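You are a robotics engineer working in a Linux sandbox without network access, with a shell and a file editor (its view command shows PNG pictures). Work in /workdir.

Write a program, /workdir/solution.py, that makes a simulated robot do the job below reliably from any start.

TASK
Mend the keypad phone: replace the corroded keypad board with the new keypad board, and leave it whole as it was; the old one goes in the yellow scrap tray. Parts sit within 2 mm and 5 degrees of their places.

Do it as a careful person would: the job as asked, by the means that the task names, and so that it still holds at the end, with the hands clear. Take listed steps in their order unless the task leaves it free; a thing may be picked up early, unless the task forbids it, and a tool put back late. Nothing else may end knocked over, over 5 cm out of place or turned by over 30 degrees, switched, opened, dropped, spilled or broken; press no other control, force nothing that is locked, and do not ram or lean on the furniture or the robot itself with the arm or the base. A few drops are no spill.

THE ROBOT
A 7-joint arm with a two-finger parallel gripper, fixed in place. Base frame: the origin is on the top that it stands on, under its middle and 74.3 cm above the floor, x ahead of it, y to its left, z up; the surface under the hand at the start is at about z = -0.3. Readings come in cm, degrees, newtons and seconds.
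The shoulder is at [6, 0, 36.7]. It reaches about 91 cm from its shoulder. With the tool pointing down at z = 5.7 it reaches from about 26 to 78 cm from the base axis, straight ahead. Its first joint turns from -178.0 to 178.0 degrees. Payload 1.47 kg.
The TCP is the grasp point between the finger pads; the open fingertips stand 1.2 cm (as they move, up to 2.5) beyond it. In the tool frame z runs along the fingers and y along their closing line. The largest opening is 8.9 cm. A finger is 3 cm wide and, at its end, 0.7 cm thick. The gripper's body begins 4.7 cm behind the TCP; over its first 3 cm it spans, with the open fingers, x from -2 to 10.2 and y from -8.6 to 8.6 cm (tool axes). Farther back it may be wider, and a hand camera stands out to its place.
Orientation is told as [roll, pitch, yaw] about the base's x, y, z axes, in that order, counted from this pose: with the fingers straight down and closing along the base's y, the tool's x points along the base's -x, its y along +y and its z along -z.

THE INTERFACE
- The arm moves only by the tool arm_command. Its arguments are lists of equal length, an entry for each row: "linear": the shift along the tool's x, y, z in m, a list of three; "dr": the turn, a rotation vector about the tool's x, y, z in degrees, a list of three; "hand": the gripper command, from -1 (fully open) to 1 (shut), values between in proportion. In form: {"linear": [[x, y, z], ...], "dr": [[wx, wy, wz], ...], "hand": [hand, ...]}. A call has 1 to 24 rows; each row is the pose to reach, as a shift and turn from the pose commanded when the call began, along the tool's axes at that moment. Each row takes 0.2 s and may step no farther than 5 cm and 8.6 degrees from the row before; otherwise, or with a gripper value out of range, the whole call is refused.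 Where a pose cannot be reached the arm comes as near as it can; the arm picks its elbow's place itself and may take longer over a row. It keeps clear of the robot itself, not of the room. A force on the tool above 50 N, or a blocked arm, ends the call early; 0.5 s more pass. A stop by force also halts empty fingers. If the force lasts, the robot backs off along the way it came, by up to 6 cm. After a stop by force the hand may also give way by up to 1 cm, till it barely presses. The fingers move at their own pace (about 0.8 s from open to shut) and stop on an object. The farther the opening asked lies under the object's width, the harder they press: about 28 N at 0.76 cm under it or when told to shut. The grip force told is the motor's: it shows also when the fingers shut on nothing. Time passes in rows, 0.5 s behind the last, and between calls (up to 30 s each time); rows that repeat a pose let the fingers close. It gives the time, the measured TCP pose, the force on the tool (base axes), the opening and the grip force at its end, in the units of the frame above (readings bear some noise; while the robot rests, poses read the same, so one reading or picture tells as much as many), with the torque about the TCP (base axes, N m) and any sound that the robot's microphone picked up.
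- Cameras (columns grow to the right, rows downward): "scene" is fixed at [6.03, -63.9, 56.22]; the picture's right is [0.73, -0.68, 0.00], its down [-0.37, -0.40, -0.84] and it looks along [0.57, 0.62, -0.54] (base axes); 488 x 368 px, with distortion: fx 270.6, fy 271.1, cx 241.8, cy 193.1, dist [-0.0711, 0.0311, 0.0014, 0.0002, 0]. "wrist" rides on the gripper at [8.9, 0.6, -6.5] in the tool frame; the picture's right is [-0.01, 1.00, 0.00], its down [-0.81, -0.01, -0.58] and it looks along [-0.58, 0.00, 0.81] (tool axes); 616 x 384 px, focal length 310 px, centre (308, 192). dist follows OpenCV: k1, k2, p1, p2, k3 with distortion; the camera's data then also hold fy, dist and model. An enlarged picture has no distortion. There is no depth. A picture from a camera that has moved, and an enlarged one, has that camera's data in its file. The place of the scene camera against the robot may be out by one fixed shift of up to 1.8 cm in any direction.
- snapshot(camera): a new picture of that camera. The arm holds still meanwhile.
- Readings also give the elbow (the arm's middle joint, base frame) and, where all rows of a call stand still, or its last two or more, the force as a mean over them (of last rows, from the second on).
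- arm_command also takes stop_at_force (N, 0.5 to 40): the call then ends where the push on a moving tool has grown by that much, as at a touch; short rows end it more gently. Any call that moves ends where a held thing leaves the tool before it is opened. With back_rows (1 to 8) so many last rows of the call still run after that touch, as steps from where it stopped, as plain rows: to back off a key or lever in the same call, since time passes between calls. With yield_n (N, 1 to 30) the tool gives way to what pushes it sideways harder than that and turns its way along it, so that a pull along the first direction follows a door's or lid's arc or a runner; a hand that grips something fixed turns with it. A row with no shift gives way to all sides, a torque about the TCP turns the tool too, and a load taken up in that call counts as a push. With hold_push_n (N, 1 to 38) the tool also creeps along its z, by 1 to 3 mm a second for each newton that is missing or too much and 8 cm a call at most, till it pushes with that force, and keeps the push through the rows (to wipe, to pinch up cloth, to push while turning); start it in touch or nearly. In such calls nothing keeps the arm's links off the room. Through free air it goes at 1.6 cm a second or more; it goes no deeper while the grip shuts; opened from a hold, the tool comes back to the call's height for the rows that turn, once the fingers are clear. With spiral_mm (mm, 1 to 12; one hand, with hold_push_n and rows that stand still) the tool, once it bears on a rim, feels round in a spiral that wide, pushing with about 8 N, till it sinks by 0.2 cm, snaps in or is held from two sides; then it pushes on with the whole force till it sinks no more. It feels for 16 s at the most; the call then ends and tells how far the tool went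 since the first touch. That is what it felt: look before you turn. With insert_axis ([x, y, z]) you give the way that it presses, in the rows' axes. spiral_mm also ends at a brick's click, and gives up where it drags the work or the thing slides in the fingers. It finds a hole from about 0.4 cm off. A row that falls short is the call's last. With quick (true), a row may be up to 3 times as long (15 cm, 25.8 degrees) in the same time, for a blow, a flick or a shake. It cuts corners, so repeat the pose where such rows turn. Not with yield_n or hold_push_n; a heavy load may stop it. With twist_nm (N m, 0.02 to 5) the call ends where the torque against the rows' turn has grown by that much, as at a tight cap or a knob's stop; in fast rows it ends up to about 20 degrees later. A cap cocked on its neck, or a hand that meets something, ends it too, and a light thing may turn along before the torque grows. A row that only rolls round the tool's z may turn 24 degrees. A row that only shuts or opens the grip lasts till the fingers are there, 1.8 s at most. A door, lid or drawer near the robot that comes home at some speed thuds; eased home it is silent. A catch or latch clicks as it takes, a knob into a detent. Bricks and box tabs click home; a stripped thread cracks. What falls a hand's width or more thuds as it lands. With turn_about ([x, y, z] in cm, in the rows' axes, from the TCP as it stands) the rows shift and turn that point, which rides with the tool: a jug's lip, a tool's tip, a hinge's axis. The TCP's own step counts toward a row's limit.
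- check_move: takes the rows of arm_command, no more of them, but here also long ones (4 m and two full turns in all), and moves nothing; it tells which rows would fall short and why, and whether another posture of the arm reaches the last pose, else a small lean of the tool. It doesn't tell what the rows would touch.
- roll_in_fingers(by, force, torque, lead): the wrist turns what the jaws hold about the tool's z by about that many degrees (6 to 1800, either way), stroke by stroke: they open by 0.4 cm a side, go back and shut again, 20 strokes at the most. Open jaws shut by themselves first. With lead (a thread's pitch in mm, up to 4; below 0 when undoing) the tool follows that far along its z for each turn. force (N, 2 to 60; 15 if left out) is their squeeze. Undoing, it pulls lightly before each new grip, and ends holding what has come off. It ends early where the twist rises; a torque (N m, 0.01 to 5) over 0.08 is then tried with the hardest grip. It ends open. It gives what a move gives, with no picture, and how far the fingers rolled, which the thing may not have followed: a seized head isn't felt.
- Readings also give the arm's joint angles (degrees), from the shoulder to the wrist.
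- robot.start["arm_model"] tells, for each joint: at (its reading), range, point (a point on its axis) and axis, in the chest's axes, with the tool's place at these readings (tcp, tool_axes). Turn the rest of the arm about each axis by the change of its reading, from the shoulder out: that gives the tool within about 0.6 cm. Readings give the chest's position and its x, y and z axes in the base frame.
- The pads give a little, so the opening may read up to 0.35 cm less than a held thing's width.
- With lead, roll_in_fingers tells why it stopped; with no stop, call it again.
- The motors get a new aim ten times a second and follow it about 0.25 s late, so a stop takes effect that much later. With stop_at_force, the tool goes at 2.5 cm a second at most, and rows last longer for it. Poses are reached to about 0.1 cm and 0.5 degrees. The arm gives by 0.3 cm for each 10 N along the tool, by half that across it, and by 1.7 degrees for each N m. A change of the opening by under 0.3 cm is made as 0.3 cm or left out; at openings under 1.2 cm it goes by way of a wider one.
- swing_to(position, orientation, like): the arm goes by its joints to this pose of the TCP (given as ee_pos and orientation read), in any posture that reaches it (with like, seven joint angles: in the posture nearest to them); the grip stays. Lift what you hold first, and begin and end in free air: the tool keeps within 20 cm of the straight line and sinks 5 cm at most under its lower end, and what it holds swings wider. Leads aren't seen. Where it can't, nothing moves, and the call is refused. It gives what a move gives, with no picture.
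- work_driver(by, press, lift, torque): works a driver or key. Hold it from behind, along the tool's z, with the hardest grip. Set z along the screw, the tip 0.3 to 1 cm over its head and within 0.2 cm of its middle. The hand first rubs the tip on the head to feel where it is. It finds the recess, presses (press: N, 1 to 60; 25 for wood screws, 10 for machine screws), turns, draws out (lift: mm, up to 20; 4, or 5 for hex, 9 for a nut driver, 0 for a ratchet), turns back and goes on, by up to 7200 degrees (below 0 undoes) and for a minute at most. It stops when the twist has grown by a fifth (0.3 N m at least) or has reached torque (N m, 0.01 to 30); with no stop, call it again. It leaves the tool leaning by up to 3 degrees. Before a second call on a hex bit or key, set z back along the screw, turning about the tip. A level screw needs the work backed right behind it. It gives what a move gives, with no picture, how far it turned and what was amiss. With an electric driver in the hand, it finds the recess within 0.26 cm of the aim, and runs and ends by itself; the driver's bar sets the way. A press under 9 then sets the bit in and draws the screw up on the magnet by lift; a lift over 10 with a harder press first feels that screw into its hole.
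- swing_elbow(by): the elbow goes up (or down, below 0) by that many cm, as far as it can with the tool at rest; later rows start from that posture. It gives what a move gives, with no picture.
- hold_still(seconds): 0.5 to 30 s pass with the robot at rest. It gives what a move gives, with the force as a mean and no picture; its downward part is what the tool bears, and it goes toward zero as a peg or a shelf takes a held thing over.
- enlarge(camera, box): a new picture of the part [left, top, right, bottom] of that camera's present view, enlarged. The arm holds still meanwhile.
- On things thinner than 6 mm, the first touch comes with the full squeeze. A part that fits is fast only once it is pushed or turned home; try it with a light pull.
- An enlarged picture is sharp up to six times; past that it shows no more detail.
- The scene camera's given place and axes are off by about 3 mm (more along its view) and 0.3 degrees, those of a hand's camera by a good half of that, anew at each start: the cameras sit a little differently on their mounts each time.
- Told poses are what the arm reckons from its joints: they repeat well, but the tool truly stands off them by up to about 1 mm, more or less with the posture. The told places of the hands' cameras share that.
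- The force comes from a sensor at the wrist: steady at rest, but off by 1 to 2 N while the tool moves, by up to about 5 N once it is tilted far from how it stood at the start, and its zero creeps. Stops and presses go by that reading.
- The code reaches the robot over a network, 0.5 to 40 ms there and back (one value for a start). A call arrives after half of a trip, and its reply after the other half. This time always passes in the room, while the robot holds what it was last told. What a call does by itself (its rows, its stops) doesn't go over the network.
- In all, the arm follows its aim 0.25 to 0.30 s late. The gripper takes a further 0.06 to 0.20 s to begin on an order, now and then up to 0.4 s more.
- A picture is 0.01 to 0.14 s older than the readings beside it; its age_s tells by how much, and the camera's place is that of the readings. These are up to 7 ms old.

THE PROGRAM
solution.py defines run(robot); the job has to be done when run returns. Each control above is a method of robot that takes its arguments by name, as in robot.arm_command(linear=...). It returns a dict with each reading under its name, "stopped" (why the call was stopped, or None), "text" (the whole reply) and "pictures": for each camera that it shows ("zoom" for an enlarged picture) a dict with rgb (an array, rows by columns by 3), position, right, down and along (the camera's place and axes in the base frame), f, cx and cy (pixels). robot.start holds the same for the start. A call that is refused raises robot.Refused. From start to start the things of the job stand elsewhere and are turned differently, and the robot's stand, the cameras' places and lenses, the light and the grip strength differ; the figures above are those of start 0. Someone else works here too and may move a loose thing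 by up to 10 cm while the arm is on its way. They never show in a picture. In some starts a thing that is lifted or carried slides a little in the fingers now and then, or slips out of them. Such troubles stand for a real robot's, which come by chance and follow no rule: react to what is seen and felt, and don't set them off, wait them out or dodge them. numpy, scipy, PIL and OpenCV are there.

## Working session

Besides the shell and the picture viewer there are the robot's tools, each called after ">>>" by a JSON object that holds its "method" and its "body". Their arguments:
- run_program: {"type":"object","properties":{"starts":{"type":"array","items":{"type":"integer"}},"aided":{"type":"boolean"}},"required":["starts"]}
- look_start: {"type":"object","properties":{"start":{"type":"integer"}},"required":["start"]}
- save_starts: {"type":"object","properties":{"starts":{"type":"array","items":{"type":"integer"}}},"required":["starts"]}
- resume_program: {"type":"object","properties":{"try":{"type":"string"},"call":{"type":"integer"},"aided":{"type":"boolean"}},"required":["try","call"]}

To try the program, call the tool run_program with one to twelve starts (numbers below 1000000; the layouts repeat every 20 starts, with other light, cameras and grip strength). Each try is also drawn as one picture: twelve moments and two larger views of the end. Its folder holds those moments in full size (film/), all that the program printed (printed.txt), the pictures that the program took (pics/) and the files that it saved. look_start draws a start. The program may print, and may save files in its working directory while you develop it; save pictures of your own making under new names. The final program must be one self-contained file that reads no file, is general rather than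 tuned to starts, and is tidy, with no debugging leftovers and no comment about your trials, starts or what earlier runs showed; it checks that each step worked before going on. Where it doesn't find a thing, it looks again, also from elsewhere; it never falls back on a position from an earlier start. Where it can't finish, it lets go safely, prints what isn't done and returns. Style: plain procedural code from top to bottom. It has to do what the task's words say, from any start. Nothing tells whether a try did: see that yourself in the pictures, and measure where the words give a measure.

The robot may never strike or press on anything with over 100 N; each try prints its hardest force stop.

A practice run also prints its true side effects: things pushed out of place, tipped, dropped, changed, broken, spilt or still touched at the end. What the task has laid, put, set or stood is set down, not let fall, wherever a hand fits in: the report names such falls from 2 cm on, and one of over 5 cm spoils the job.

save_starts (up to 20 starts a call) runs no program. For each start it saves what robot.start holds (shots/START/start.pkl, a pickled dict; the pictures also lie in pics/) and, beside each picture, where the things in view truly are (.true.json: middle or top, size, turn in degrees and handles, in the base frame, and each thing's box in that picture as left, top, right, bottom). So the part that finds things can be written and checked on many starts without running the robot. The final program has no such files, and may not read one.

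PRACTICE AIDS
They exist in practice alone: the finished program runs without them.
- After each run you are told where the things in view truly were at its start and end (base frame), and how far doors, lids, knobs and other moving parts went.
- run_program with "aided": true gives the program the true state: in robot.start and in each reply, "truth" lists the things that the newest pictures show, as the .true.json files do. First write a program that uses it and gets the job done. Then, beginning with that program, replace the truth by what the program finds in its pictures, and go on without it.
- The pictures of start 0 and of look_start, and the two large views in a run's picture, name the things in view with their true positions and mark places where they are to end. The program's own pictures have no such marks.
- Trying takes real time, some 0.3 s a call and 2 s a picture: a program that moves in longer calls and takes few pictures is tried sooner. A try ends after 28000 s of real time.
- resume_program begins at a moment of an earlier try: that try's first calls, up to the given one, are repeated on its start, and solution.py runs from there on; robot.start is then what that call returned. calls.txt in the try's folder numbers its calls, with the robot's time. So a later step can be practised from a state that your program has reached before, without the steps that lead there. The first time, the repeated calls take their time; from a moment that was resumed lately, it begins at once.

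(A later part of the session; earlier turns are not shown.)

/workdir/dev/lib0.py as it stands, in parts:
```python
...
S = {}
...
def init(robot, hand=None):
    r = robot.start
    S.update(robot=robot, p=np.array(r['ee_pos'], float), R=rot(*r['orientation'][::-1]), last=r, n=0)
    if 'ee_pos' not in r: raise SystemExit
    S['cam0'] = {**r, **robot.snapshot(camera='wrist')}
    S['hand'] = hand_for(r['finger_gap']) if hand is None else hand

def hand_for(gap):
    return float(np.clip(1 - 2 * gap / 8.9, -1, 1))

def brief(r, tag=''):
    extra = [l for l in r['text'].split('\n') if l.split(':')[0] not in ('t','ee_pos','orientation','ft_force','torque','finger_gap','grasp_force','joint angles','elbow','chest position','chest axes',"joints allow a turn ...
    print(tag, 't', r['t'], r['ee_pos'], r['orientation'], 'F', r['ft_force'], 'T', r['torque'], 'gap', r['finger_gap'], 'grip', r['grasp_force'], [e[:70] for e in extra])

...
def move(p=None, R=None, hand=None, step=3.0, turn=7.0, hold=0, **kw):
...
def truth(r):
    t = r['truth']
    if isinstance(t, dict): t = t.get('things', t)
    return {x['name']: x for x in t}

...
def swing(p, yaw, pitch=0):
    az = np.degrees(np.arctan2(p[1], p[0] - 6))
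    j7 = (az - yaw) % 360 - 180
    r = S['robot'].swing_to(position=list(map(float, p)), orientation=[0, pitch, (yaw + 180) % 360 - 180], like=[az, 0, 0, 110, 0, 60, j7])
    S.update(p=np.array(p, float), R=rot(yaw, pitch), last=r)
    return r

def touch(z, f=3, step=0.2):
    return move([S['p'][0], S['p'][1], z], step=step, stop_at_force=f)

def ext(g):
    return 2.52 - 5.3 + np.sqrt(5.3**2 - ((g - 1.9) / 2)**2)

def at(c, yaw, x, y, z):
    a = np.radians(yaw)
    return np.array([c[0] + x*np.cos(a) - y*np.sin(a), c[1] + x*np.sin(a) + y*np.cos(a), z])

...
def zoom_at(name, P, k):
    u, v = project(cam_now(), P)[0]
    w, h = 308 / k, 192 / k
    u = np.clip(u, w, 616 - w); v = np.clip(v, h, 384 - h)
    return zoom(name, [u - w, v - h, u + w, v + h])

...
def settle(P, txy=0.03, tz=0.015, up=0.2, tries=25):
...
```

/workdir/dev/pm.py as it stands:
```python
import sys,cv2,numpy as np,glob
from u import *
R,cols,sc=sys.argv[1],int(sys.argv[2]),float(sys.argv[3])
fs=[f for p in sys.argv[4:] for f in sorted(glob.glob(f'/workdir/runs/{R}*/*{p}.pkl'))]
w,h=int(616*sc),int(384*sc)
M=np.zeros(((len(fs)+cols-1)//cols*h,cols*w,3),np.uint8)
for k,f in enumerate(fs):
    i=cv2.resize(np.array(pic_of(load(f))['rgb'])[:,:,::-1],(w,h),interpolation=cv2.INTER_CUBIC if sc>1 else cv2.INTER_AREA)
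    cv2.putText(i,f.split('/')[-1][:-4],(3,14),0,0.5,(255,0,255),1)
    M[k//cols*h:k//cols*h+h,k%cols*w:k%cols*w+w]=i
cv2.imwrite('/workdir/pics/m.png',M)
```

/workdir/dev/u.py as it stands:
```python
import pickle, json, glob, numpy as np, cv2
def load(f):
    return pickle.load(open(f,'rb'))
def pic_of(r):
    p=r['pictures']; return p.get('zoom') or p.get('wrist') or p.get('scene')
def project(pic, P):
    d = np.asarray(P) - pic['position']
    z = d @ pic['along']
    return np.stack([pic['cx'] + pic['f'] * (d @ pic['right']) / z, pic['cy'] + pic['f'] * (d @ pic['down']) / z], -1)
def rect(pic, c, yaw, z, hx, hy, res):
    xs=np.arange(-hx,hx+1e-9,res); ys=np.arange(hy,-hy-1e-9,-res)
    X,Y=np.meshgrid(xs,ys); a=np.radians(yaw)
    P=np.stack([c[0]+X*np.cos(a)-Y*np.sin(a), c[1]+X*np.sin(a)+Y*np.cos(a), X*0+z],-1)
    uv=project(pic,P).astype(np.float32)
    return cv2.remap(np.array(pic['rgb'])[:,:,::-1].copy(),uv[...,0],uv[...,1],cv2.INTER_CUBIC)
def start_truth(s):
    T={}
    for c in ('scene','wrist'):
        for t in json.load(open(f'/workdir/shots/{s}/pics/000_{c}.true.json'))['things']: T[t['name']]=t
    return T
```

>>> {"method": "run_program", "body": {"starts": [7,4], "aided": true}}

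```text
start 7: the program ran to its end; ended at 248 s after 184 calls; force stops 0; side effects: none; picture: runs/016_start7/film.png
truly, at the start (base frame, cm): new keypad board middle [39.9, -6.3, 1.0], turned -127.0 degrees; rubber keymat middle [49.1, 9.8, 2.6], turned -132.0 degrees; red front shell middle [51.0, 11.9, 2.3], turned -132.0 degrees; yellow scrap tray top [34.5, 15.0, 0.0], turned 180.0 degrees; yellow scrap tray middle [34.5, 15.0, 0.8], turned 180.0 degrees; circuit board mat middle [42.9, -8.5, 0.2], turned -127.0 degrees; spare parts mat middle [64.4, 25.5, 0.2], turned -132.0 degrees; keypad phone leaflet middle [72.0, -6.0, 13.6], turned -131.0 degrees
truly, at the end (base frame, cm): new keypad board middle [39.9, -6.3, 1.0], turned -127.0 degrees; rubber keymat middle [49.1, 9.8, 2.6], turned -132.0 degrees; red front shell middle [51.0, 11.9, 2.3], turned -132.0 degrees; yellow scrap tray top [34.5, 15.0, 0.0], turned 180.0 degrees; yellow scrap tray middle [34.5, 15.0, 0.8], turned 180.0 degrees; circuit board mat middle [42.9, -8.5, 0.2], turned -127.0 degrees; spare parts mat middle [64.4, 25.5, 0.2], turned -132.0 degrees; keypad phone leaflet middle [72.0, -6.0, 13.6], turned -131.0 degrees
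4.7 [3.83, 3.83, 3.83, 3.83, 3.83, 3.83, 3.83, 3.83, 3.93, 3.93, 3.93, 3.93, 3.93, 3.93, 3.93, 3.93, 3.93, 3.93, 3.93, 4.03, 4.03, 4.03, 4.03, 4.03, 4.03, 4.03, 4.03, 4.03, 4.03, 4.12]
4.45 [3.83, 3.83, 3.83, 3.83, 3.83, 3.83, 3.83, 3.83, 3.93, 3.93, 3.93, 3.93, 3.93, 3.93, 3.93, 3.93, 3.93, 3.93, 3.99, 3.99, 3.99, 3.99, 3.99, 3.99, 3.99, 3.99, 3.99, 3.99, 3.99, 4.12]
creep [(4.2, 4.19), (4.17, 4.19), (4.14, 4.19), (4.11, 4.19), (4.08, 4.19), (4.05, 4.19), (4.02, 3.93), (3.99, 3.93), (3.96, 3.93), (3.93, 3.93), (3.9, 3.93), (3.87, 3.93), (3.84, 3.93), (3.81, 3.93), (3.78, 3.93), (3.75, 3.93), (3.72, 3.6), (3.69, 3.6), (3.66, 3.6), (3.63, 3.6), (3.6, 3.6)]
open [(3.7, 3.6), (3.8, 3.6), (3.9, 3.93), (4.0, 3.93), (4.1, 3.93), (4.2, 4.19), (4.3, 4.19), (4.4, 4.19), (4.5, 4.52), (4.6, 4.52), (4.7, 4.52)]
up [3.8, 3.8, 3.8, 3.8, 3.93, 3.93, 3.93, 3.93, 3.93, 3.99, 3.99, 3.99, 3.99, 3.99, 3.99]

start 4: the program ran to its end; ended at 239 s after 184 calls; force stops 0; side effects: none; picture: runs/016_start4/film.png
truly, at the start (base frame, cm): new keypad board middle [68.7, 28.7, 0.9], turned -1.0 degrees; rubber keymat middle [48.3, 24.7, 2.4], turned -1.0 degrees; red front shell middle [45.6, 24.7, 2.1], turned -1.0 degrees; yellow scrap tray top [60.2, 16.4, 0.0], turned 10.0 degrees; yellow scrap tray middle [60.2, 16.4, 0.6], turned 10.0 degrees
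truly, at the end (base frame, cm): new keypad board middle [68.7, 28.7, 0.9], turned -1.0 degrees; rubber keymat middle [48.3, 24.7, 2.4], turned -1.0 degrees; red front shell middle [45.6, 24.7, 2.1], turned -1.0 degrees; yellow scrap tray top [60.2, 16.4, 0.0], turned 10.0 degrees; yellow scrap tray middle [60.2, 16.4, 0.6], turned 10.0 degrees
4.7 [3.85, 3.85, 3.85, 3.85, 3.85, 3.85, 3.85, 3.85, 3.92, 3.92, 3.92, 3.92, 3.92, 3.92, 3.92, 3.92, 3.92, 3.92, 3.92, 4.05, 4.05, 4.05, 4.05, 4.05, 4.05, 4.05, 4.05, 4.05, 4.05, 4.12]
4.45 [3.85, 3.85, 3.85, 3.85, 3.85, 3.85, 3.85, 3.85, 3.92, 3.92, 3.92, 3.92, 3.92, 3.92, 3.92, 3.92, 3.92, 3.92, 4.0, 4.0, 4.0, 4.0, 4.0, 4.0, 4.0, 4.0, 4.0, 4.0, 4.12, 4.12]
creep [(4.2, 4.2), (4.17, 4.2), (4.14, 4.2), (4.11, 4.2), (4.08, 4.2), (4.05, 4.2), (4.02, 3.88), (3.99, 3.88), (3.96, 3.88), (3.93, 3.88), (3.9, 3.88), (3.87, 3.88), (3.84, 3.88), (3.81, 3.88), (3.78, 3.88), (3.75, 3.88), (3.72, 3.6), (3.69, 3.6), (3.66, 3.6), (3.63, 3.6), (3.6, 3.6)]
open [(3.7, 3.6), (3.8, 3.88), (3.9, 3.88), (4.0, 3.88), (4.1, 4.2), (4.2, 4.2), (4.3, 4.2), (4.4, 4.47), (4.5, 4.47), (4.6, 4.47), (4.7, 4.8)]
up [3.8, 3.8, 3.8, 3.88, 3.88, 3.88, 3.88, 3.88, 4.0, 4.0, 4.0, 4.0, 4.0, 4.08, 4.08]
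```

```bash
cd /workdir; sed -n '119,126p' runs/015_start7/calls.txt | tr '\n' ';'; cat > dev/m.py <<'EOF'

def run(robot):
    init(robot)
    c = [50.97,11.92,2.3]; yaw = -131.8
    swing(at(c,yaw,3,0,9), yaw)
    P = at(c,yaw,2.85,0.0,2.17+ext(3.97))
    move(P+[0,0,1], hand=hand_for(4.5), hold=3)
    for g in (4.1,4.05,4.0,3.95,3.9,3.85,3.8):
        settle(P, .025, .012, tries=50)
        r = move(hand=hand_for(g), hold=3); brief(r)
        z = zoom_at(f'a{g}', P-[0,0,2.3], 2.7)
        r2 = move(S['p']+[0,0,.7], step=.1)
        z = zoom_at(f'sq{g}', P-[0,0,2], 2.7); T = truth(z)
        print(g, r['finger_gap'], r['grasp_force'], r2['finger_gap'], r2['grasp_force'], [(k[:8], T[k]['foot_top_z']) for k in ('white dome sheet','corroded keypad board') if k in T])
        touch(P[2], 2, .1)
        move(hand=hand_for(4.5), hold=3)
    move(S['p']+[0,0,3])
    print(' '*1500)
EOF
cat dev/lib0.py dev/m.py > solution.py
```

```text
119 167.1 s arm_command;120 167.1 s enlarge;121 172.5 s arm_command;122 173.4 s arm_command;123 173.4 s enlarge;124 174.8 s arm_command;125 176.2 s arm_command;126 177.1 s arm_command;
```

>>> {"method": "resume_program", "body": {"try": "015_start7", "call": 111, "aided": true}}

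```text
start 7: the program ran to its end; ended at 301 s after 145 calls; force stops 0; side effects: none; picture: runs/017_start7/film.png
truly, at the start (base frame, cm): new keypad board middle [39.9, -6.3, 1.0], turned -127.0 degrees; rubber keymat middle [49.1, 9.8, 2.6], turned -132.0 degrees; red front shell middle [51.0, 11.9, 2.3], turned -132.0 degrees; yellow scrap tray top [34.5, 15.0, 0.0], turned 180.0 degrees; yellow scrap tray middle [34.5, 15.0, 0.8], turned 180.0 degrees; circuit board mat middle [42.9, -8.5, 0.2], turned -127.0 degrees; spare parts mat middle [64.4, 25.5, 0.2], turned -132.0 degrees; keypad phone leaflet middle [72.0, -6.0, 13.6], turned -131.0 degrees
truly, at the end (base frame, cm): new keypad board middle [39.9, -6.3, 1.0], turned -127.0 degrees; oblong earpiece middle [54.2, 15.6, 2.4], turned -132.0 degrees; small display middle [52.4, 13.5, 2.4], turned -132.0 degrees; white dome sheet middle [49.0, 9.8, 2.3], turned -133.0 degrees; rubber keymat middle [62.0, 23.7, 1.1], turned -132.0 degrees; red front shell middle [69.8, 20.6, 1.3], turned -132.0 degrees; corroded keypad board middle [51.0, 12.0, 2.4], turned -132.0 degrees; yellow scrap tray top [34.5, 15.0, 0.0], turned 180.0 degrees; yellow scrap tray middle [34.5, 15.0, 0.8], turned 180.0 degrees; circuit board mat middle [42.9, -8.5, 0.2], turned -127.0 degrees; spare parts mat middle [64.4, 25.5, 0.2], turned -132.0 degrees; keypad phone leaflet middle [72.0, -6.0, 13.6], turned -131.0 degrees; camera bezel middle [73.7, 36.6, 0.9], turned -132.0 degrees; copper heat plate middle [78.3, 32.2, 0.9], turned -132.0 degrees; narrow cover plate middle [81.3, 35.5, 0.9], turned -132.0 degrees; loudspeaker box middle [77.1, 40.4, 1.0], turned -132.0 degrees
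ttle 17 [ 0.     0.015 -0.002]
 t 240.4 [49.08, 9.78, 4.62] [-0.3, -0.1, -131.7] F [0.1, 0.2, 1.4] T [0.08, 0.03, -0.01] gap 3.93 grip 0.3 ['mean force: [-0.05, 0.03, 1.11]']
3.95 3.93 0.3 3.93 0.0 [('white do', [2.2, 2.3]), ('corroded', [2.1, 2.6])]
settle 10 [0.02  0.005 0.008]
 t 257.3 [49.05, 9.79, 4.6] [-0.2, -0.1, -131.8] F [0.2, -0.3, 1.1] T [0.03, -0.02, 0.0] gap 3.96 grip 0.6 ['mean force: [0.15, -0.24, 0.6]']
3.9 3.96 0.6 3.93 0.7 [('white do', [2.9, 3.2]), ('corroded', [2.1, 2.6])]
settle 14 [ 0.     0.015 -0.002]
 t 278.4 [49.08, 9.77, 4.64] [-0.3, 0.0, -131.6] F [0.1, -0.7, 1.0] T [0.05, 0.0, -0.01] gap 3.89 grip 0.3 ['mean force: [-0.39, -0.3, 1.6]']
3.85 3.89 0.3 3.89 0.0 [('white do', [2.2, 2.3]), ('corroded', [2.1, 2.6])]
settle 9 [-0.02  -0.005 -0.002]
 t 294.4 [49.14, 9.82, 4.69] [-0.4, 0.0, -131.6] F [-0.1, -0.1, 3.0] T [0.04, 0.01, 0.0] gap 3.83 grip 1.0 ['mean force: [-0.18, -0.12, 2.18]']
3.8 3.83 1.0 3.8 0.1 [('white do', [2.2, 2.3]), ('corroded', [2.1, 2.6])]
```

```bash
cd /workdir; R=$(ls -d runs/* | tail -1); grep -v "^ *$" $R/printed.txt | grep -v "^settle\|^lift\|^open" | cut -c1-110; python3 dev/pm.py 017 3 0.8 'a3*' 'sq3*' | head
```

```text
 t 174.8 [49.07, 9.78, 4.58] [-0.2, -0.1, -131.7] F [-0.1, -0.3, 0.2] T [0.04, -0.02, 0.01] gap 4.12 grip 0.0 
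4.1 4.12 0.0 4.12 0.1 [('white do', [2.2, 2.3]), ('corroded', [2.1, 2.6])]
 t 182.8 [49.08, 9.81, 4.59] [-0.1, -0.1, -131.7] F [-0.3, -0.1, 0.5] T [0.01, -0.03, 0.0] gap 3.99 grip 0.0 [
4.05 3.99 0.0 3.99 0.0 [('white do', [2.2, 2.3]), ('corroded', [2.1, 2.6])]
 t 216.4 [49.07, 9.8, 4.6] [-0.2, -0.1, -131.7] F [0.2, 0.0, 0.4] T [0.0, 0.01, 0.0] gap 3.99 grip 0.5 ['mean 
4.0 3.99 0.5 3.99 0.0 [('white do', [2.2, 2.3]), ('corroded', [2.1, 2.6])]
 t 240.4 [49.08, 9.78, 4.62] [-0.3, -0.1, -131.7] F [0.1, 0.2, 1.4] T [0.08, 0.03, -0.01] gap 3.93 grip 0.3 ['
3.95 3.93 0.3 3.93 0.0 [('white do', [2.2, 2.3]), ('corroded', [2.1, 2.6])]
 t 257.3 [49.05, 9.79, 4.6] [-0.2, -0.1, -131.8] F [0.2, -0.3, 1.1] T [0.03, -0.02, 0.0] gap 3.96 grip 0.6 ['m
3.9 3.96 0.6 3.93 0.7 [('white do', [2.9, 3.2]), ('corroded', [2.1, 2.6])]
 t 278.4 [49.08, 9.77, 4.64] [-0.3, 0.0, -131.6] F [0.1, -0.7, 1.0] T [0.05, 0.0, -0.01] gap 3.89 grip 0.3 ['m
3.85 3.89 0.3 3.89 0.0 [('white do', [2.2, 2.3]), ('corroded', [2.1, 2.6])]
 t 294.4 [49.14, 9.82, 4.69] [-0.4, 0.0, -131.6] F [-0.1, -0.1, 3.0] T [0.04, 0.01, 0.0] gap 3.83 grip 1.0 ['m
3.8 3.83 1.0 3.8 0.1 [('white do', [2.2, 2.3]), ('corroded', [2.1, 2.6])]
```

View /workdir/pics/m.png

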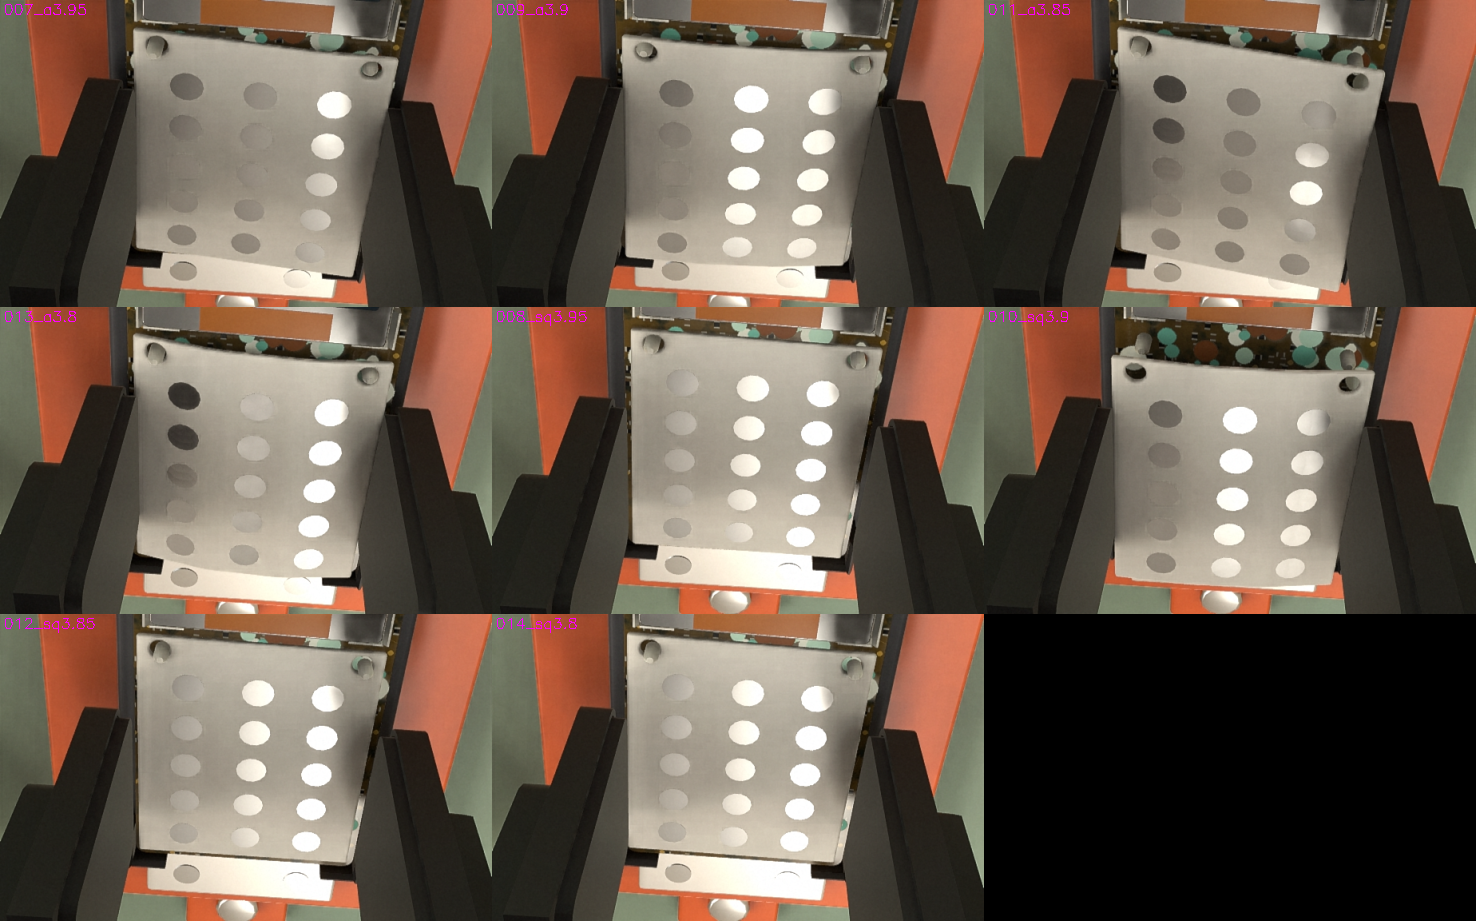

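```bash
cd /workdir
mkdir -p src; cat > src/a_head.py <<'EOF'
"""Mend the keypad phone: take it apart, swap its keypad board and rebuild it.

Lengths are in cm and angles in degrees. A pose is a 4 x 4 matrix in the base frame. A thing's
own frame lies under its middle, with x towards the keypad end of the phone and z up.
"""
import cv2
import numpy as np
from scipy.spatial.transform import Rotation

EOF
cat > src/c_geom.py <<'EOF'

# ---------------------------------------------------------------- geometry

def pose(x=0.0, y=0.0, z=0.0, yaw=0.0, pitch=0.0, roll=0.0):
    frame = np.eye(4)
    frame[:3, :3] = Rotation.from_euler("xyz", [roll, pitch, yaw], degrees=True).as_matrix()
    frame[:3, 3] = x, y, z
    return frame


def angles(frame):
    """Yaw, pitch and roll of a pose."""
    return Rotation.from_matrix(frame[:3, :3]).as_euler("xyz", degrees=True)[::-1]


def tilt(frame):
    return np.degrees(np.arccos(np.clip(frame[2, 2], -1, 1)))


def level(frame, z=None):
    """The pose without its tilt, at another height if one is given."""
    return pose(frame[0, 3], frame[1, 3], frame[2, 3] if z is None else z, angles(frame)[0])


def raised(frame, by):
    return pose(z=by) @ frame


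def relative(origin, frame):
    return np.linalg.inv(origin) @ frame


def apply(frame, points):
    return np.asarray(points) @ frame[:3, :3].T + frame[:3, 3]


def nudge(step):
    """The pose for a shift and a rotation vector in radians."""
    frame = pose(*step[:3])
    frame[:3, :3] = Rotation.from_rotvec(step[3:6]).as_matrix()
    return frame


def offset(origin, frame):
    """The step for which origin @ nudge(step) is frame."""
    between = relative(origin, frame)
    return np.r_[between[:3, 3], Rotation.from_matrix(between[:3, :3]).as_rotvec()]


def wrap(angle):
    return (angle + 180.0) % 360.0 - 180.0


def tip_length(gap):
    """How far the fingertips stand beyond the TCP at this opening."""
    return np.sqrt(5.3 ** 2 - ((gap - 1.9) / 2) ** 2) - 2.78

EOF
cat > src/e_vision.py <<'EOF'

# ---------------------------------------------------------------- matching models to pictures

def project(view, points):
    local = apply(np.linalg.inv(view["camera"]), points)
    return view["centre"] + view["f"] * local[..., :2] / np.maximum(local[..., 2:], 0.5)


def on_plane(view, pixels, z):
    """Where the rays through these pixels meet the height z."""
    flat = (np.atleast_2d(pixels) - view["centre"]) / view["f"]
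    rays = np.c_[flat, np.ones(len(flat))] @ view["camera"][:3, :3].T
    eye = view["camera"][:3, 3]
    return eye + rays * ((z - eye[2]) / np.minimum(rays[:, 2:], -0.05))


def make_view(picture, hand, gap, correction):
    """A picture with its camera's pose and a mask of what the fingers leave free."""
    told = pose(*picture["position"])
    axes = np.c_[picture["right"], picture["down"], picture["along"]]
    told[:3, :3] = Rotation.from_matrix(axes).as_matrix()
    rgb = np.asarray(picture["rgb"], np.float32)
    view = {"rgb": rgb, "smooth": cv2.GaussianBlur(rgb, (0, 0), 0.8), "told": told,
            "camera": told @ correction, "hand": hand, "f": picture["f"],
            "centre": np.array([picture["cx"], picture["cy"]]) - 0.5,
            "free": np.ones(rgb.shape[:2], np.float32)}
    tip = -tip_length(gap)
    for side in (-1, 1):
        for thick, low in ((0.8, tip - 0.05), (1.5, tip + 1.4), (4.0, tip + 3.0)):
            corners = [(x, side * (gap / 2 + y), z) for x in (-1.7, 1.7)
                       for y in (-0.04, thick) for z in (low, 4.0)]
            hull = cv2.convexHull(project(view, apply(hand, corners)).astype(np.int32))
            cv2.fillConvexPoly(view["free"], hull, 0.0)
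    view["free"][[0, 1, -2, -1], :] = view["free"][:, [0, 1, -2, -1]] = 0
    return view


def sample(image, pixels):
    pixels = pixels.astype(np.float32)
    return cv2.remap(image, pixels[..., 0], pixels[..., 1], cv2.INTER_LINEAR)


def plan_view(view, frame, half, cell):
    """The picture laid into a pose's x-y plane, rows along y, and where it is valid."""
    ticks = np.arange(-int(half / cell), int(half / cell) + 1) * cell
    x, y = np.meshgrid(ticks, ticks)
    pixels = project(view, apply(frame, np.stack([x, y, 0 * x], -1)))
    per_cell = cell * view["f"] / np.linalg.norm(view["camera"][:3, 3] - frame[:3, 3])
    image = cv2.GaussianBlur(view["rgb"], (0, 0), max(0.5, 0.35 * per_cell))
    return sample(image, pixels), sample(view["free"], pixels) > 0.99


def seen_edges(model, frame, view):
    """A model's edge points as this view shows them, and which of them are in sight."""
    eye = apply(np.linalg.inv(frame), view["camera"][:3, 3])
    points = model[:, :3].copy()
    towards = eye - points
    facing = (towards[:, :2] * model[:, 3:5]).sum(1) / np.abs(towards[:, 2])
    points[:, 2] -= np.where(facing > 0, model[:, 6], 0.0)
    return points, facing * np.sign(model[:, 7]) < np.abs(model[:, 7])


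def search(view, model, guess, reach, swing, cell, count=1):
    """The best matches of a model in the plane of a guess, within a reach and a turn."""
    top = np.median(model[:, 2])
    radius = np.hypot(model[:, 0], model[:, 1]).max() + 0.5
    rim = int(radius / cell) + 1
    plane = guess @ pose(z=top)
    image, valid = plan_view(view, plane, (rim + int(reach / cell) + 1.5) * cell, cell)
    image = cv2.GaussianBlur(image, (0, 0), 0.8)
    valid = cv2.erode(valid.astype(np.uint8), np.ones((5, 5), np.uint8)).astype(np.float32)
    gx, gy = (cv2.Sobel(image, cv2.CV_32F, a, 1 - a) / 8 for a in (1, 0))
    bx, by = (cv2.Sobel(image.max(2), cv2.CV_32F, a, 1 - a) / 8 for a in (1, 0))
    xx, yy, xy = (gx * gx).mean(2), (gy * gy).mean(2), (gx * gy).mean(2)
    signed = valid / np.sqrt(bx * bx + by * by + FAINT_EDGE ** 2)
    either = valid / (xx + yy + FAINT_EDGE ** 2)
    field = np.dstack([bx * signed, by * signed, (xx - yy) * either, 2 * xy * either])
    eye = apply(np.linalg.inv(plane), view["camera"][:3, 3])
    steps = int(np.ceil(swing / min(6.0, np.degrees(1.5 * cell / radius))))
    found = []
    for yaw in np.linspace(-swing, swing, 2 * steps + 1):
        turn = pose(yaw=yaw)
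        points, shown = seen_edges(model, guess @ turn, view)
        points = apply(turn, points[shown] - [0, 0, top])
        flat = eye[:2] + (points[:, :2] - eye[:2]) * eye[2] / (eye[2] - points[:, 2:])
        col, row = np.clip(np.round(flat / cell).astype(int) + rim, 0, 2 * rim).T
        nx, ny = (model[shown, 3:5] @ turn[:2, :2].T).T
        sign = model[shown, 5]
        marks = np.c_[-sign * nx, -sign * ny, (sign == 0) * (nx * nx - ny * ny),
                      (sign == 0) * 2 * nx * ny, np.ones(len(sign))]
        stamp = np.zeros((2 * rim + 1, 2 * rim + 1, 5), np.float32)
        np.add.at(stamp, (row, col), marks)
        in_sight = cv2.matchTemplate(valid, stamp[..., 4].copy(), cv2.TM_CCORR)
        score = cv2.matchTemplate(field, stamp[..., :4].copy(), cv2.TM_CCORR)
        score /= np.maximum(in_sight, 0.6 * len(sign))
        for _ in range(count):
            _, best, _, (u, v) = cv2.minMaxLoc(score)
            middle = (len(score) - 1) / 2
            found.append((best, guess @ pose((u - middle) * cell, (v - middle) * cell, 0, yaw)))
            cv2.circle(score, (u, v), 5, -1.0, -1)
    matches = []
    for best, frame in sorted(found, key=lambda match: -match[0]):
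        apart = (offset(other, frame) for _, other in matches)
        if all(np.hypot(*step[:2]) + abs(step[5]) * radius > 6 * cell for step in apart):
            matches.append((best, frame))
            if len(matches) == count:
                break
    return matches


def edge_errors(view, model, frame, window):
    """Look across each model edge, by up to a window, for the edge in the picture.

    Gives the model points in sight, how far off each is (cm, across the line of sight), how
    that changes as the point moves (base axes), and how clear its edge is (0 to 1).
    """
    points, shown = seen_edges(model, frame, view)
    world = apply(frame, points)
    pixels = project(view, world)
    shown &= sample(view["free"], pixels[None])[0] > 0.99
    if not shown.any():
        return np.zeros((0, 3)), np.zeros(0), np.zeros((0, 3)), np.zeros(0)
    model, points, world, pixels = model[shown], points[shown], world[shown], pixels[shown]
    slopes = np.stack([project(view, world + 1e-3 * axis) - pixels for axis in np.eye(3)], 2) * 1e3
    outward = np.einsum("nij,nj->ni", slopes, model[:, 3:5] @ frame[:3, :2].T)
    along = np.einsum("nij,nj->ni", slopes, (model[:, [4, 3]] * [-1, 1]) @ frame[:3, :2].T)
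    along /= np.linalg.norm(along, axis=1, keepdims=True)
    across = along[:, ::-1] * [1, -1]
    across *= np.sign((across * outward).sum(1, keepdims=True))
    per_cm = view["f"] / np.linalg.norm(world.mean(0) - view["camera"][:3, 3])
    half = max(2.0, window * per_cm)
    ticks = np.arange(-int(2 * half) - 3, int(2 * half) + 4) / 2
    lines = pixels[:, None] + ticks[:, None] * across[:, None]
    profile = np.mean([sample(view["smooth"], lines + shift * along[:, None])
                       for shift in np.linspace(-0.03, 0.03, 3) * per_cm], 0)
    change = profile[:, :-2] - profile[:, 2:]
    darker = profile[:, :-2].max(2) - profile[:, 2:].max(2)
    strength = np.sqrt((change ** 2).mean(2)) * (darker * model[:, 5:6] >= 0)
    before, middle, after = strength[:, :-2], strength[:, 1:-1], strength[:, 2:]
    ticks = ticks[2:-2]
    peaks = (middle > before) & (middle >= after) & (sample(view["free"], lines)[:, 2:-2] > 0.99)
    best = np.argmax(peaks * np.sqrt(middle) * np.exp(-0.7 * (ticks / half) ** 2), 1)
    at = np.arange(len(best)), best
    bend = np.minimum(before[at] - 2 * middle[at] + after[at], -1e-6)
    error = ticks[best] + np.clip(0.25 * (before[at] - after[at]) / bend, -0.25, 0.25)
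    clear = peaks[at] * np.clip(middle[at] / FAINT_EDGE - 0.4, 0, 1)
    return points, error / per_cm, np.einsum("ni,nij->nj", across, slopes) / per_cm, clear


def pose_slopes(points, slopes, frame):
    local = slopes @ frame[:3, :3]
    return np.c_[local, np.cross(points, local)]


def robust_step(slopes, errors, clear, window, drift, spread):
    """Least squares that discounts stray edges and holds on to a prior."""
    step = np.zeros(len(spread))
    for width in np.array([1.0, 0.6, 0.4, 0.3]) * window:
        weight = clear / (1 + ((errors - slopes @ step) / width) ** 2) ** 2 / window ** 2
        normal = slopes.T @ (slopes * weight[:, None]) + np.diag(spread ** -2.0)
        step = np.linalg.solve(normal, slopes.T @ (weight * errors) - drift / spread ** 2)
    return step


def fit(views, model, start, spread, window=0.15):
    """Refine a pose on one or more views; the score is the share of edges that are found."""
    spread = np.r_[spread[:3], np.radians(spread[3:])]
    frame = start
    for width in np.geomspace(window, TIGHT, 6):
        parts = [edge_errors(view, model, frame, width) for view in views]
        points, errors, slopes, clear = map(np.concatenate, zip(*parts))
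        slopes = pose_slopes(points, slopes, frame)
        step = robust_step(slopes, errors, clear, width, offset(start, frame), spread)
        frame = frame @ nudge(step)
    due = sum(seen_edges(model, frame, view)[1].sum() for view in views)
    hits = clear * np.exp(-((errors - slopes @ step) / (0.6 * TIGHT)) ** 2)
    return frame, hits.sum() / max(len(hits), 0.4 * due)


def calibrate(views, model, frame, scale):
    """Solve for a thing's pose and size together with the hand camera's mounting error."""
    spread = np.array([5, 5, 5, 0.003, 0.003, 1, 0.2, 0.3, 0.3, 0.3, 0.006, 0.006, 0.006])
    correction = np.eye(4)
    own = [view["found"] for view in views]
    for width in np.geomspace(0.2, TIGHT, 8):
        rows = []
        for view, first in zip(views, own):
            view["camera"] = view["told"] @ correction
            seen = frame if first is None else first
            points, errors, slopes, clear = edge_errors(view, scaled(model, scale), seen, width)
            world = apply(frame, points)
            errors = errors + ((apply(seen, points) - world) * slopes).sum(1)
            in_camera = apply(np.linalg.inv(view["camera"]), world)
            growth = (slopes * (world - frame[:3, 3])).sum(1) / scale
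            rows.append((np.c_[pose_slopes(points, slopes, frame), growth,
                               -pose_slopes(in_camera, slopes, view["camera"])], errors, clear))
        drift = np.r_[offset(level(frame), frame), scale - 1, offset(np.eye(4), correction)]
        width = width if own[0] is None else 0.6
        step = robust_step(*map(np.concatenate, zip(*rows)), width, drift, spread)
        frame, scale, correction = frame @ nudge(step), scale + step[6], correction @ nudge(step[7:])
        own = [None] * len(views)
    return frame, scale, correction

EOF
cat > src/d_shapes.py <<'EOF'

# ---------------------------------------------------------------- edge models

def outline(x, y, z, length, width, corner=0.0, sign=0, wall=0.0, limit=99.0, pitch=0.16):
    """Points round a level, rounded rectangle: x, y, z, outward normal, sign, wall, limit.

    sign is 1 where the inside is brighter, -1 where it is darker and 0 where that varies. Where
    a side faces the camera, its foot, a wall's height lower, is the edge that shows. An edge is
    hidden if its side faces the camera by a slope over limit (away from it, for a limit below 0).
    """
    rows = []
    half = np.array([length, width]) / 2
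    for quarter, normal in enumerate(np.array([(1, 0), (0, 1), (-1, 0), (0, -1)])):
        along = normal[::-1] * [-1, 1]
        straight = abs(along @ half) - max(corner, 0.05)
        count = int(round(2 * straight / pitch))
        for index in range(count):
            shift = straight * ((2 * index + 1) / count - 1)
            rows.append(np.r_[normal * half + along * shift, normal])
        count = int(round(np.pi / 2 * corner / pitch))
        for index in range(count):
            angle = np.pi / 2 * (quarter + (index + 0.5) / count)
            out = np.array([np.cos(angle), np.sin(angle)])
            rows.append(np.r_[(normal + along) * (half - corner) + corner * out, out])
    return np.array([(x + px, y + py, z, nx, ny, sign, wall, limit) for px, py, nx, ny in rows])


def disc(x, y, z, radius, sign, pitch=0.16):
    return outline(x, y, z, 2 * radius, 2 * radius, radius, sign, pitch=pitch)


def scaled(model, scale):
    return model * [scale, scale, scale, 1, 1, 1, scale, 1]


def shifted(model, x, z):
    return model + [x, 0, z, 0, 0, 0, 0, 0]

EOF
cat > dev/v.py <<'EOF'
import sys; sys.path.insert(0,'/workdir/dev')
from u import load, pic_of, glob
FAINT_EDGE=2.0; TIGHT=0.04
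for f in ('a_head','c_geom','d_shapes','e_vision'): exec(open(f'/workdir/src/{f}.py').read())
np.set_printoptions(precision=3,suppress=True,linewidth=150)
def V(pat, corr=np.eye(4)):
    out=[]
    for f in sorted(glob.glob('/workdir/runs/'+pat+'.pkl')):
        r=load(f); v=make_view(pic_of(r), pose(*r['ee_pos'],*r['orientation'][::-1]), r['finger_gap'], corr); v['name']=f.split('/')[-1][:-4]; v['r']=r; out.append(v)
    return out
def P(f): return np.r_[f[:3,3],angles(f)]
def draw(view, items, k=2):
    im=cv2.resize((view['rgb']*(0.6+0.4*view['free'][...,None])+40*(1-view['free'][...,None])).astype(np.uint8)[:,:,::-1],None,fx=k,fy=k,interpolation=cv2.INTER_CUBIC)
    for model,frame in items:
        pts,err,sl,cl=edge_errors(view,model,frame,TIGHT)
        for p,e,c in zip(project(view,apply(frame,pts)),err,cl):
            cv2.circle(im,tuple(np.round((p+.5)*k-.5).astype(int)),1 if k<2 else 2,(255,120,0) if abs(e)<.02 and c>.3 else (255,0,255),-1)
    cv2.putText(im,view.get('name',''),(3,14),0,.5,(255,0,255),1)
    return im
def grid(view, frame, hx, hy, cell, s=1):
    im,_=plan_view(view,frame,max(hx,hy)*s,cell*s); n=len(im)//2; im=im.astype(np.uint8)[:,:,::-1].copy(); o=im.copy()
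    for t in np.arange(-20,20,.5):
        k=int(round(n+t/cell)); col=(255,255,0) if t%1==0 else (255,0,255)
        cv2.line(o,(k,0),(k,2*n),col,1); cv2.line(o,(0,k),(2*n,k),col,1)
    im=cv2.addWeighted(im,.7,o,.3,0); a,b=int(hx/cell),int(hy/cell)
    return im[n-b:n+b,n-a:n+a]
def mont(ims,cols,f='/workdir/pics/m.png'):
    h=max(i.shape[0] for i in ims); w=max(i.shape[1] for i in ims); M=np.zeros(((len(ims)+cols-1)//cols*h,cols*w,3),np.uint8)
    for k,i in enumerate(ims): M[k//cols*h:k//cols*h+i.shape[0],k%cols*w:k%cols*w+i.shape[1]]=i
    cv2.imwrite(f,M)
EOF
cat > dev/t1.py <<'EOF'
from v import *
def keys(x0,z): return np.vstack([outline(x0+.8*i,1.12*j,z,.73,1.04,0.05,1,limit=.12) for i in range(-2,3) for j in (-1,0,1)])
M=np.vstack([outline(-2.12,0,.9,3.4,2.9,0,0), outline(-4.55,0,.9,.16,1.2,0,-1), outline(0,0,.9,11.2,4.7,.6,0,limit=.01), keys(2.9,1.0)])
vs=V('011*/*shell_[0-9]*')
s=1.047; g=pose(51,11.9,1.83,-132)
for v in vs:
    sc,f=search(v,scaled(M,s),g,1,4,.05)[0]
    f2,q=fit([v],scaled(M,s),f,[1,1,.3,.3,.3,10]); v['found']=f2
    print(v['name'],round(sc,2),P(f2),round(q,2))
f,s,c=calibrate(vs,M,g,s)
print(P(f),s,P(c))
for v in vs:
    f2,q=fit([v],scaled(M,s),f,[1,1,.3,.3,.3,10]); print(P(relative(f,f2)),round(q,2))
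np.save('/workdir/dev/c7.npy',c)
mont([draw(vs[i],[(scaled(M,s),f)],1.5) for i in (6,7)],2)
EOF
cd dev; python3 t1.py
```

```text
001_shell_16_90 0.83 [  50.966   12.059    1.973 -131.53     0.214    0.145] 0.59
002_shell_16_0 0.87 [  51.094   11.952    1.913 -131.514    0.018   -0.005] 0.62
003_shell_16_-90 0.86 [  50.928   11.775    1.939 -131.641    0.201   -0.139] 0.61
004_shell_16_180 0.82 [  50.84    11.952    1.958 -131.648    0.343    0.006] 0.61
005_shell_8_180 0.81 [  50.737   11.923    1.921 -131.562    0.268   -0.011] 0.57
006_shell_8_-90 0.83 [  50.888   11.86     1.844 -131.519    0.237   -0.264] 0.61
007_shell_8_0 0.83 [  51.125   11.951    1.962 -131.607   -0.137   -0.044] 0.64
008_shell_8_90 0.83 [  50.957   12.088    1.954 -131.464    0.266    0.251] 0.61
[  50.963   11.949    1.879 -131.657    0.17     0.074] 1.0443000358270862 [-0.171  0.075  0.169  0.116  0.167  0.136]
[0.008 0.016 0.031 0.13  0.221 0.114] 0.61
[-0.007  0.004 -0.024  0.125 -0.002  0.006] 0.62
[ 0.063 -0.001 -0.008 -0.105  0.077 -0.152] 0.63
[-0.013  0.     0.007 -0.011  0.16  -0.02 ] 0.62
[ 0.051 -0.031 -0.048  0.091  0.073 -0.034] 0.57
[ 0.003 -0.111 -0.126  0.015  0.079 -0.204] 0.62
[ 0.002  0.001 -0.001  0.035 -0.135 -0.02 ] 0.64
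[ 0.018  0.017 -0.013  0.193  0.282  0.127] 0.62
```

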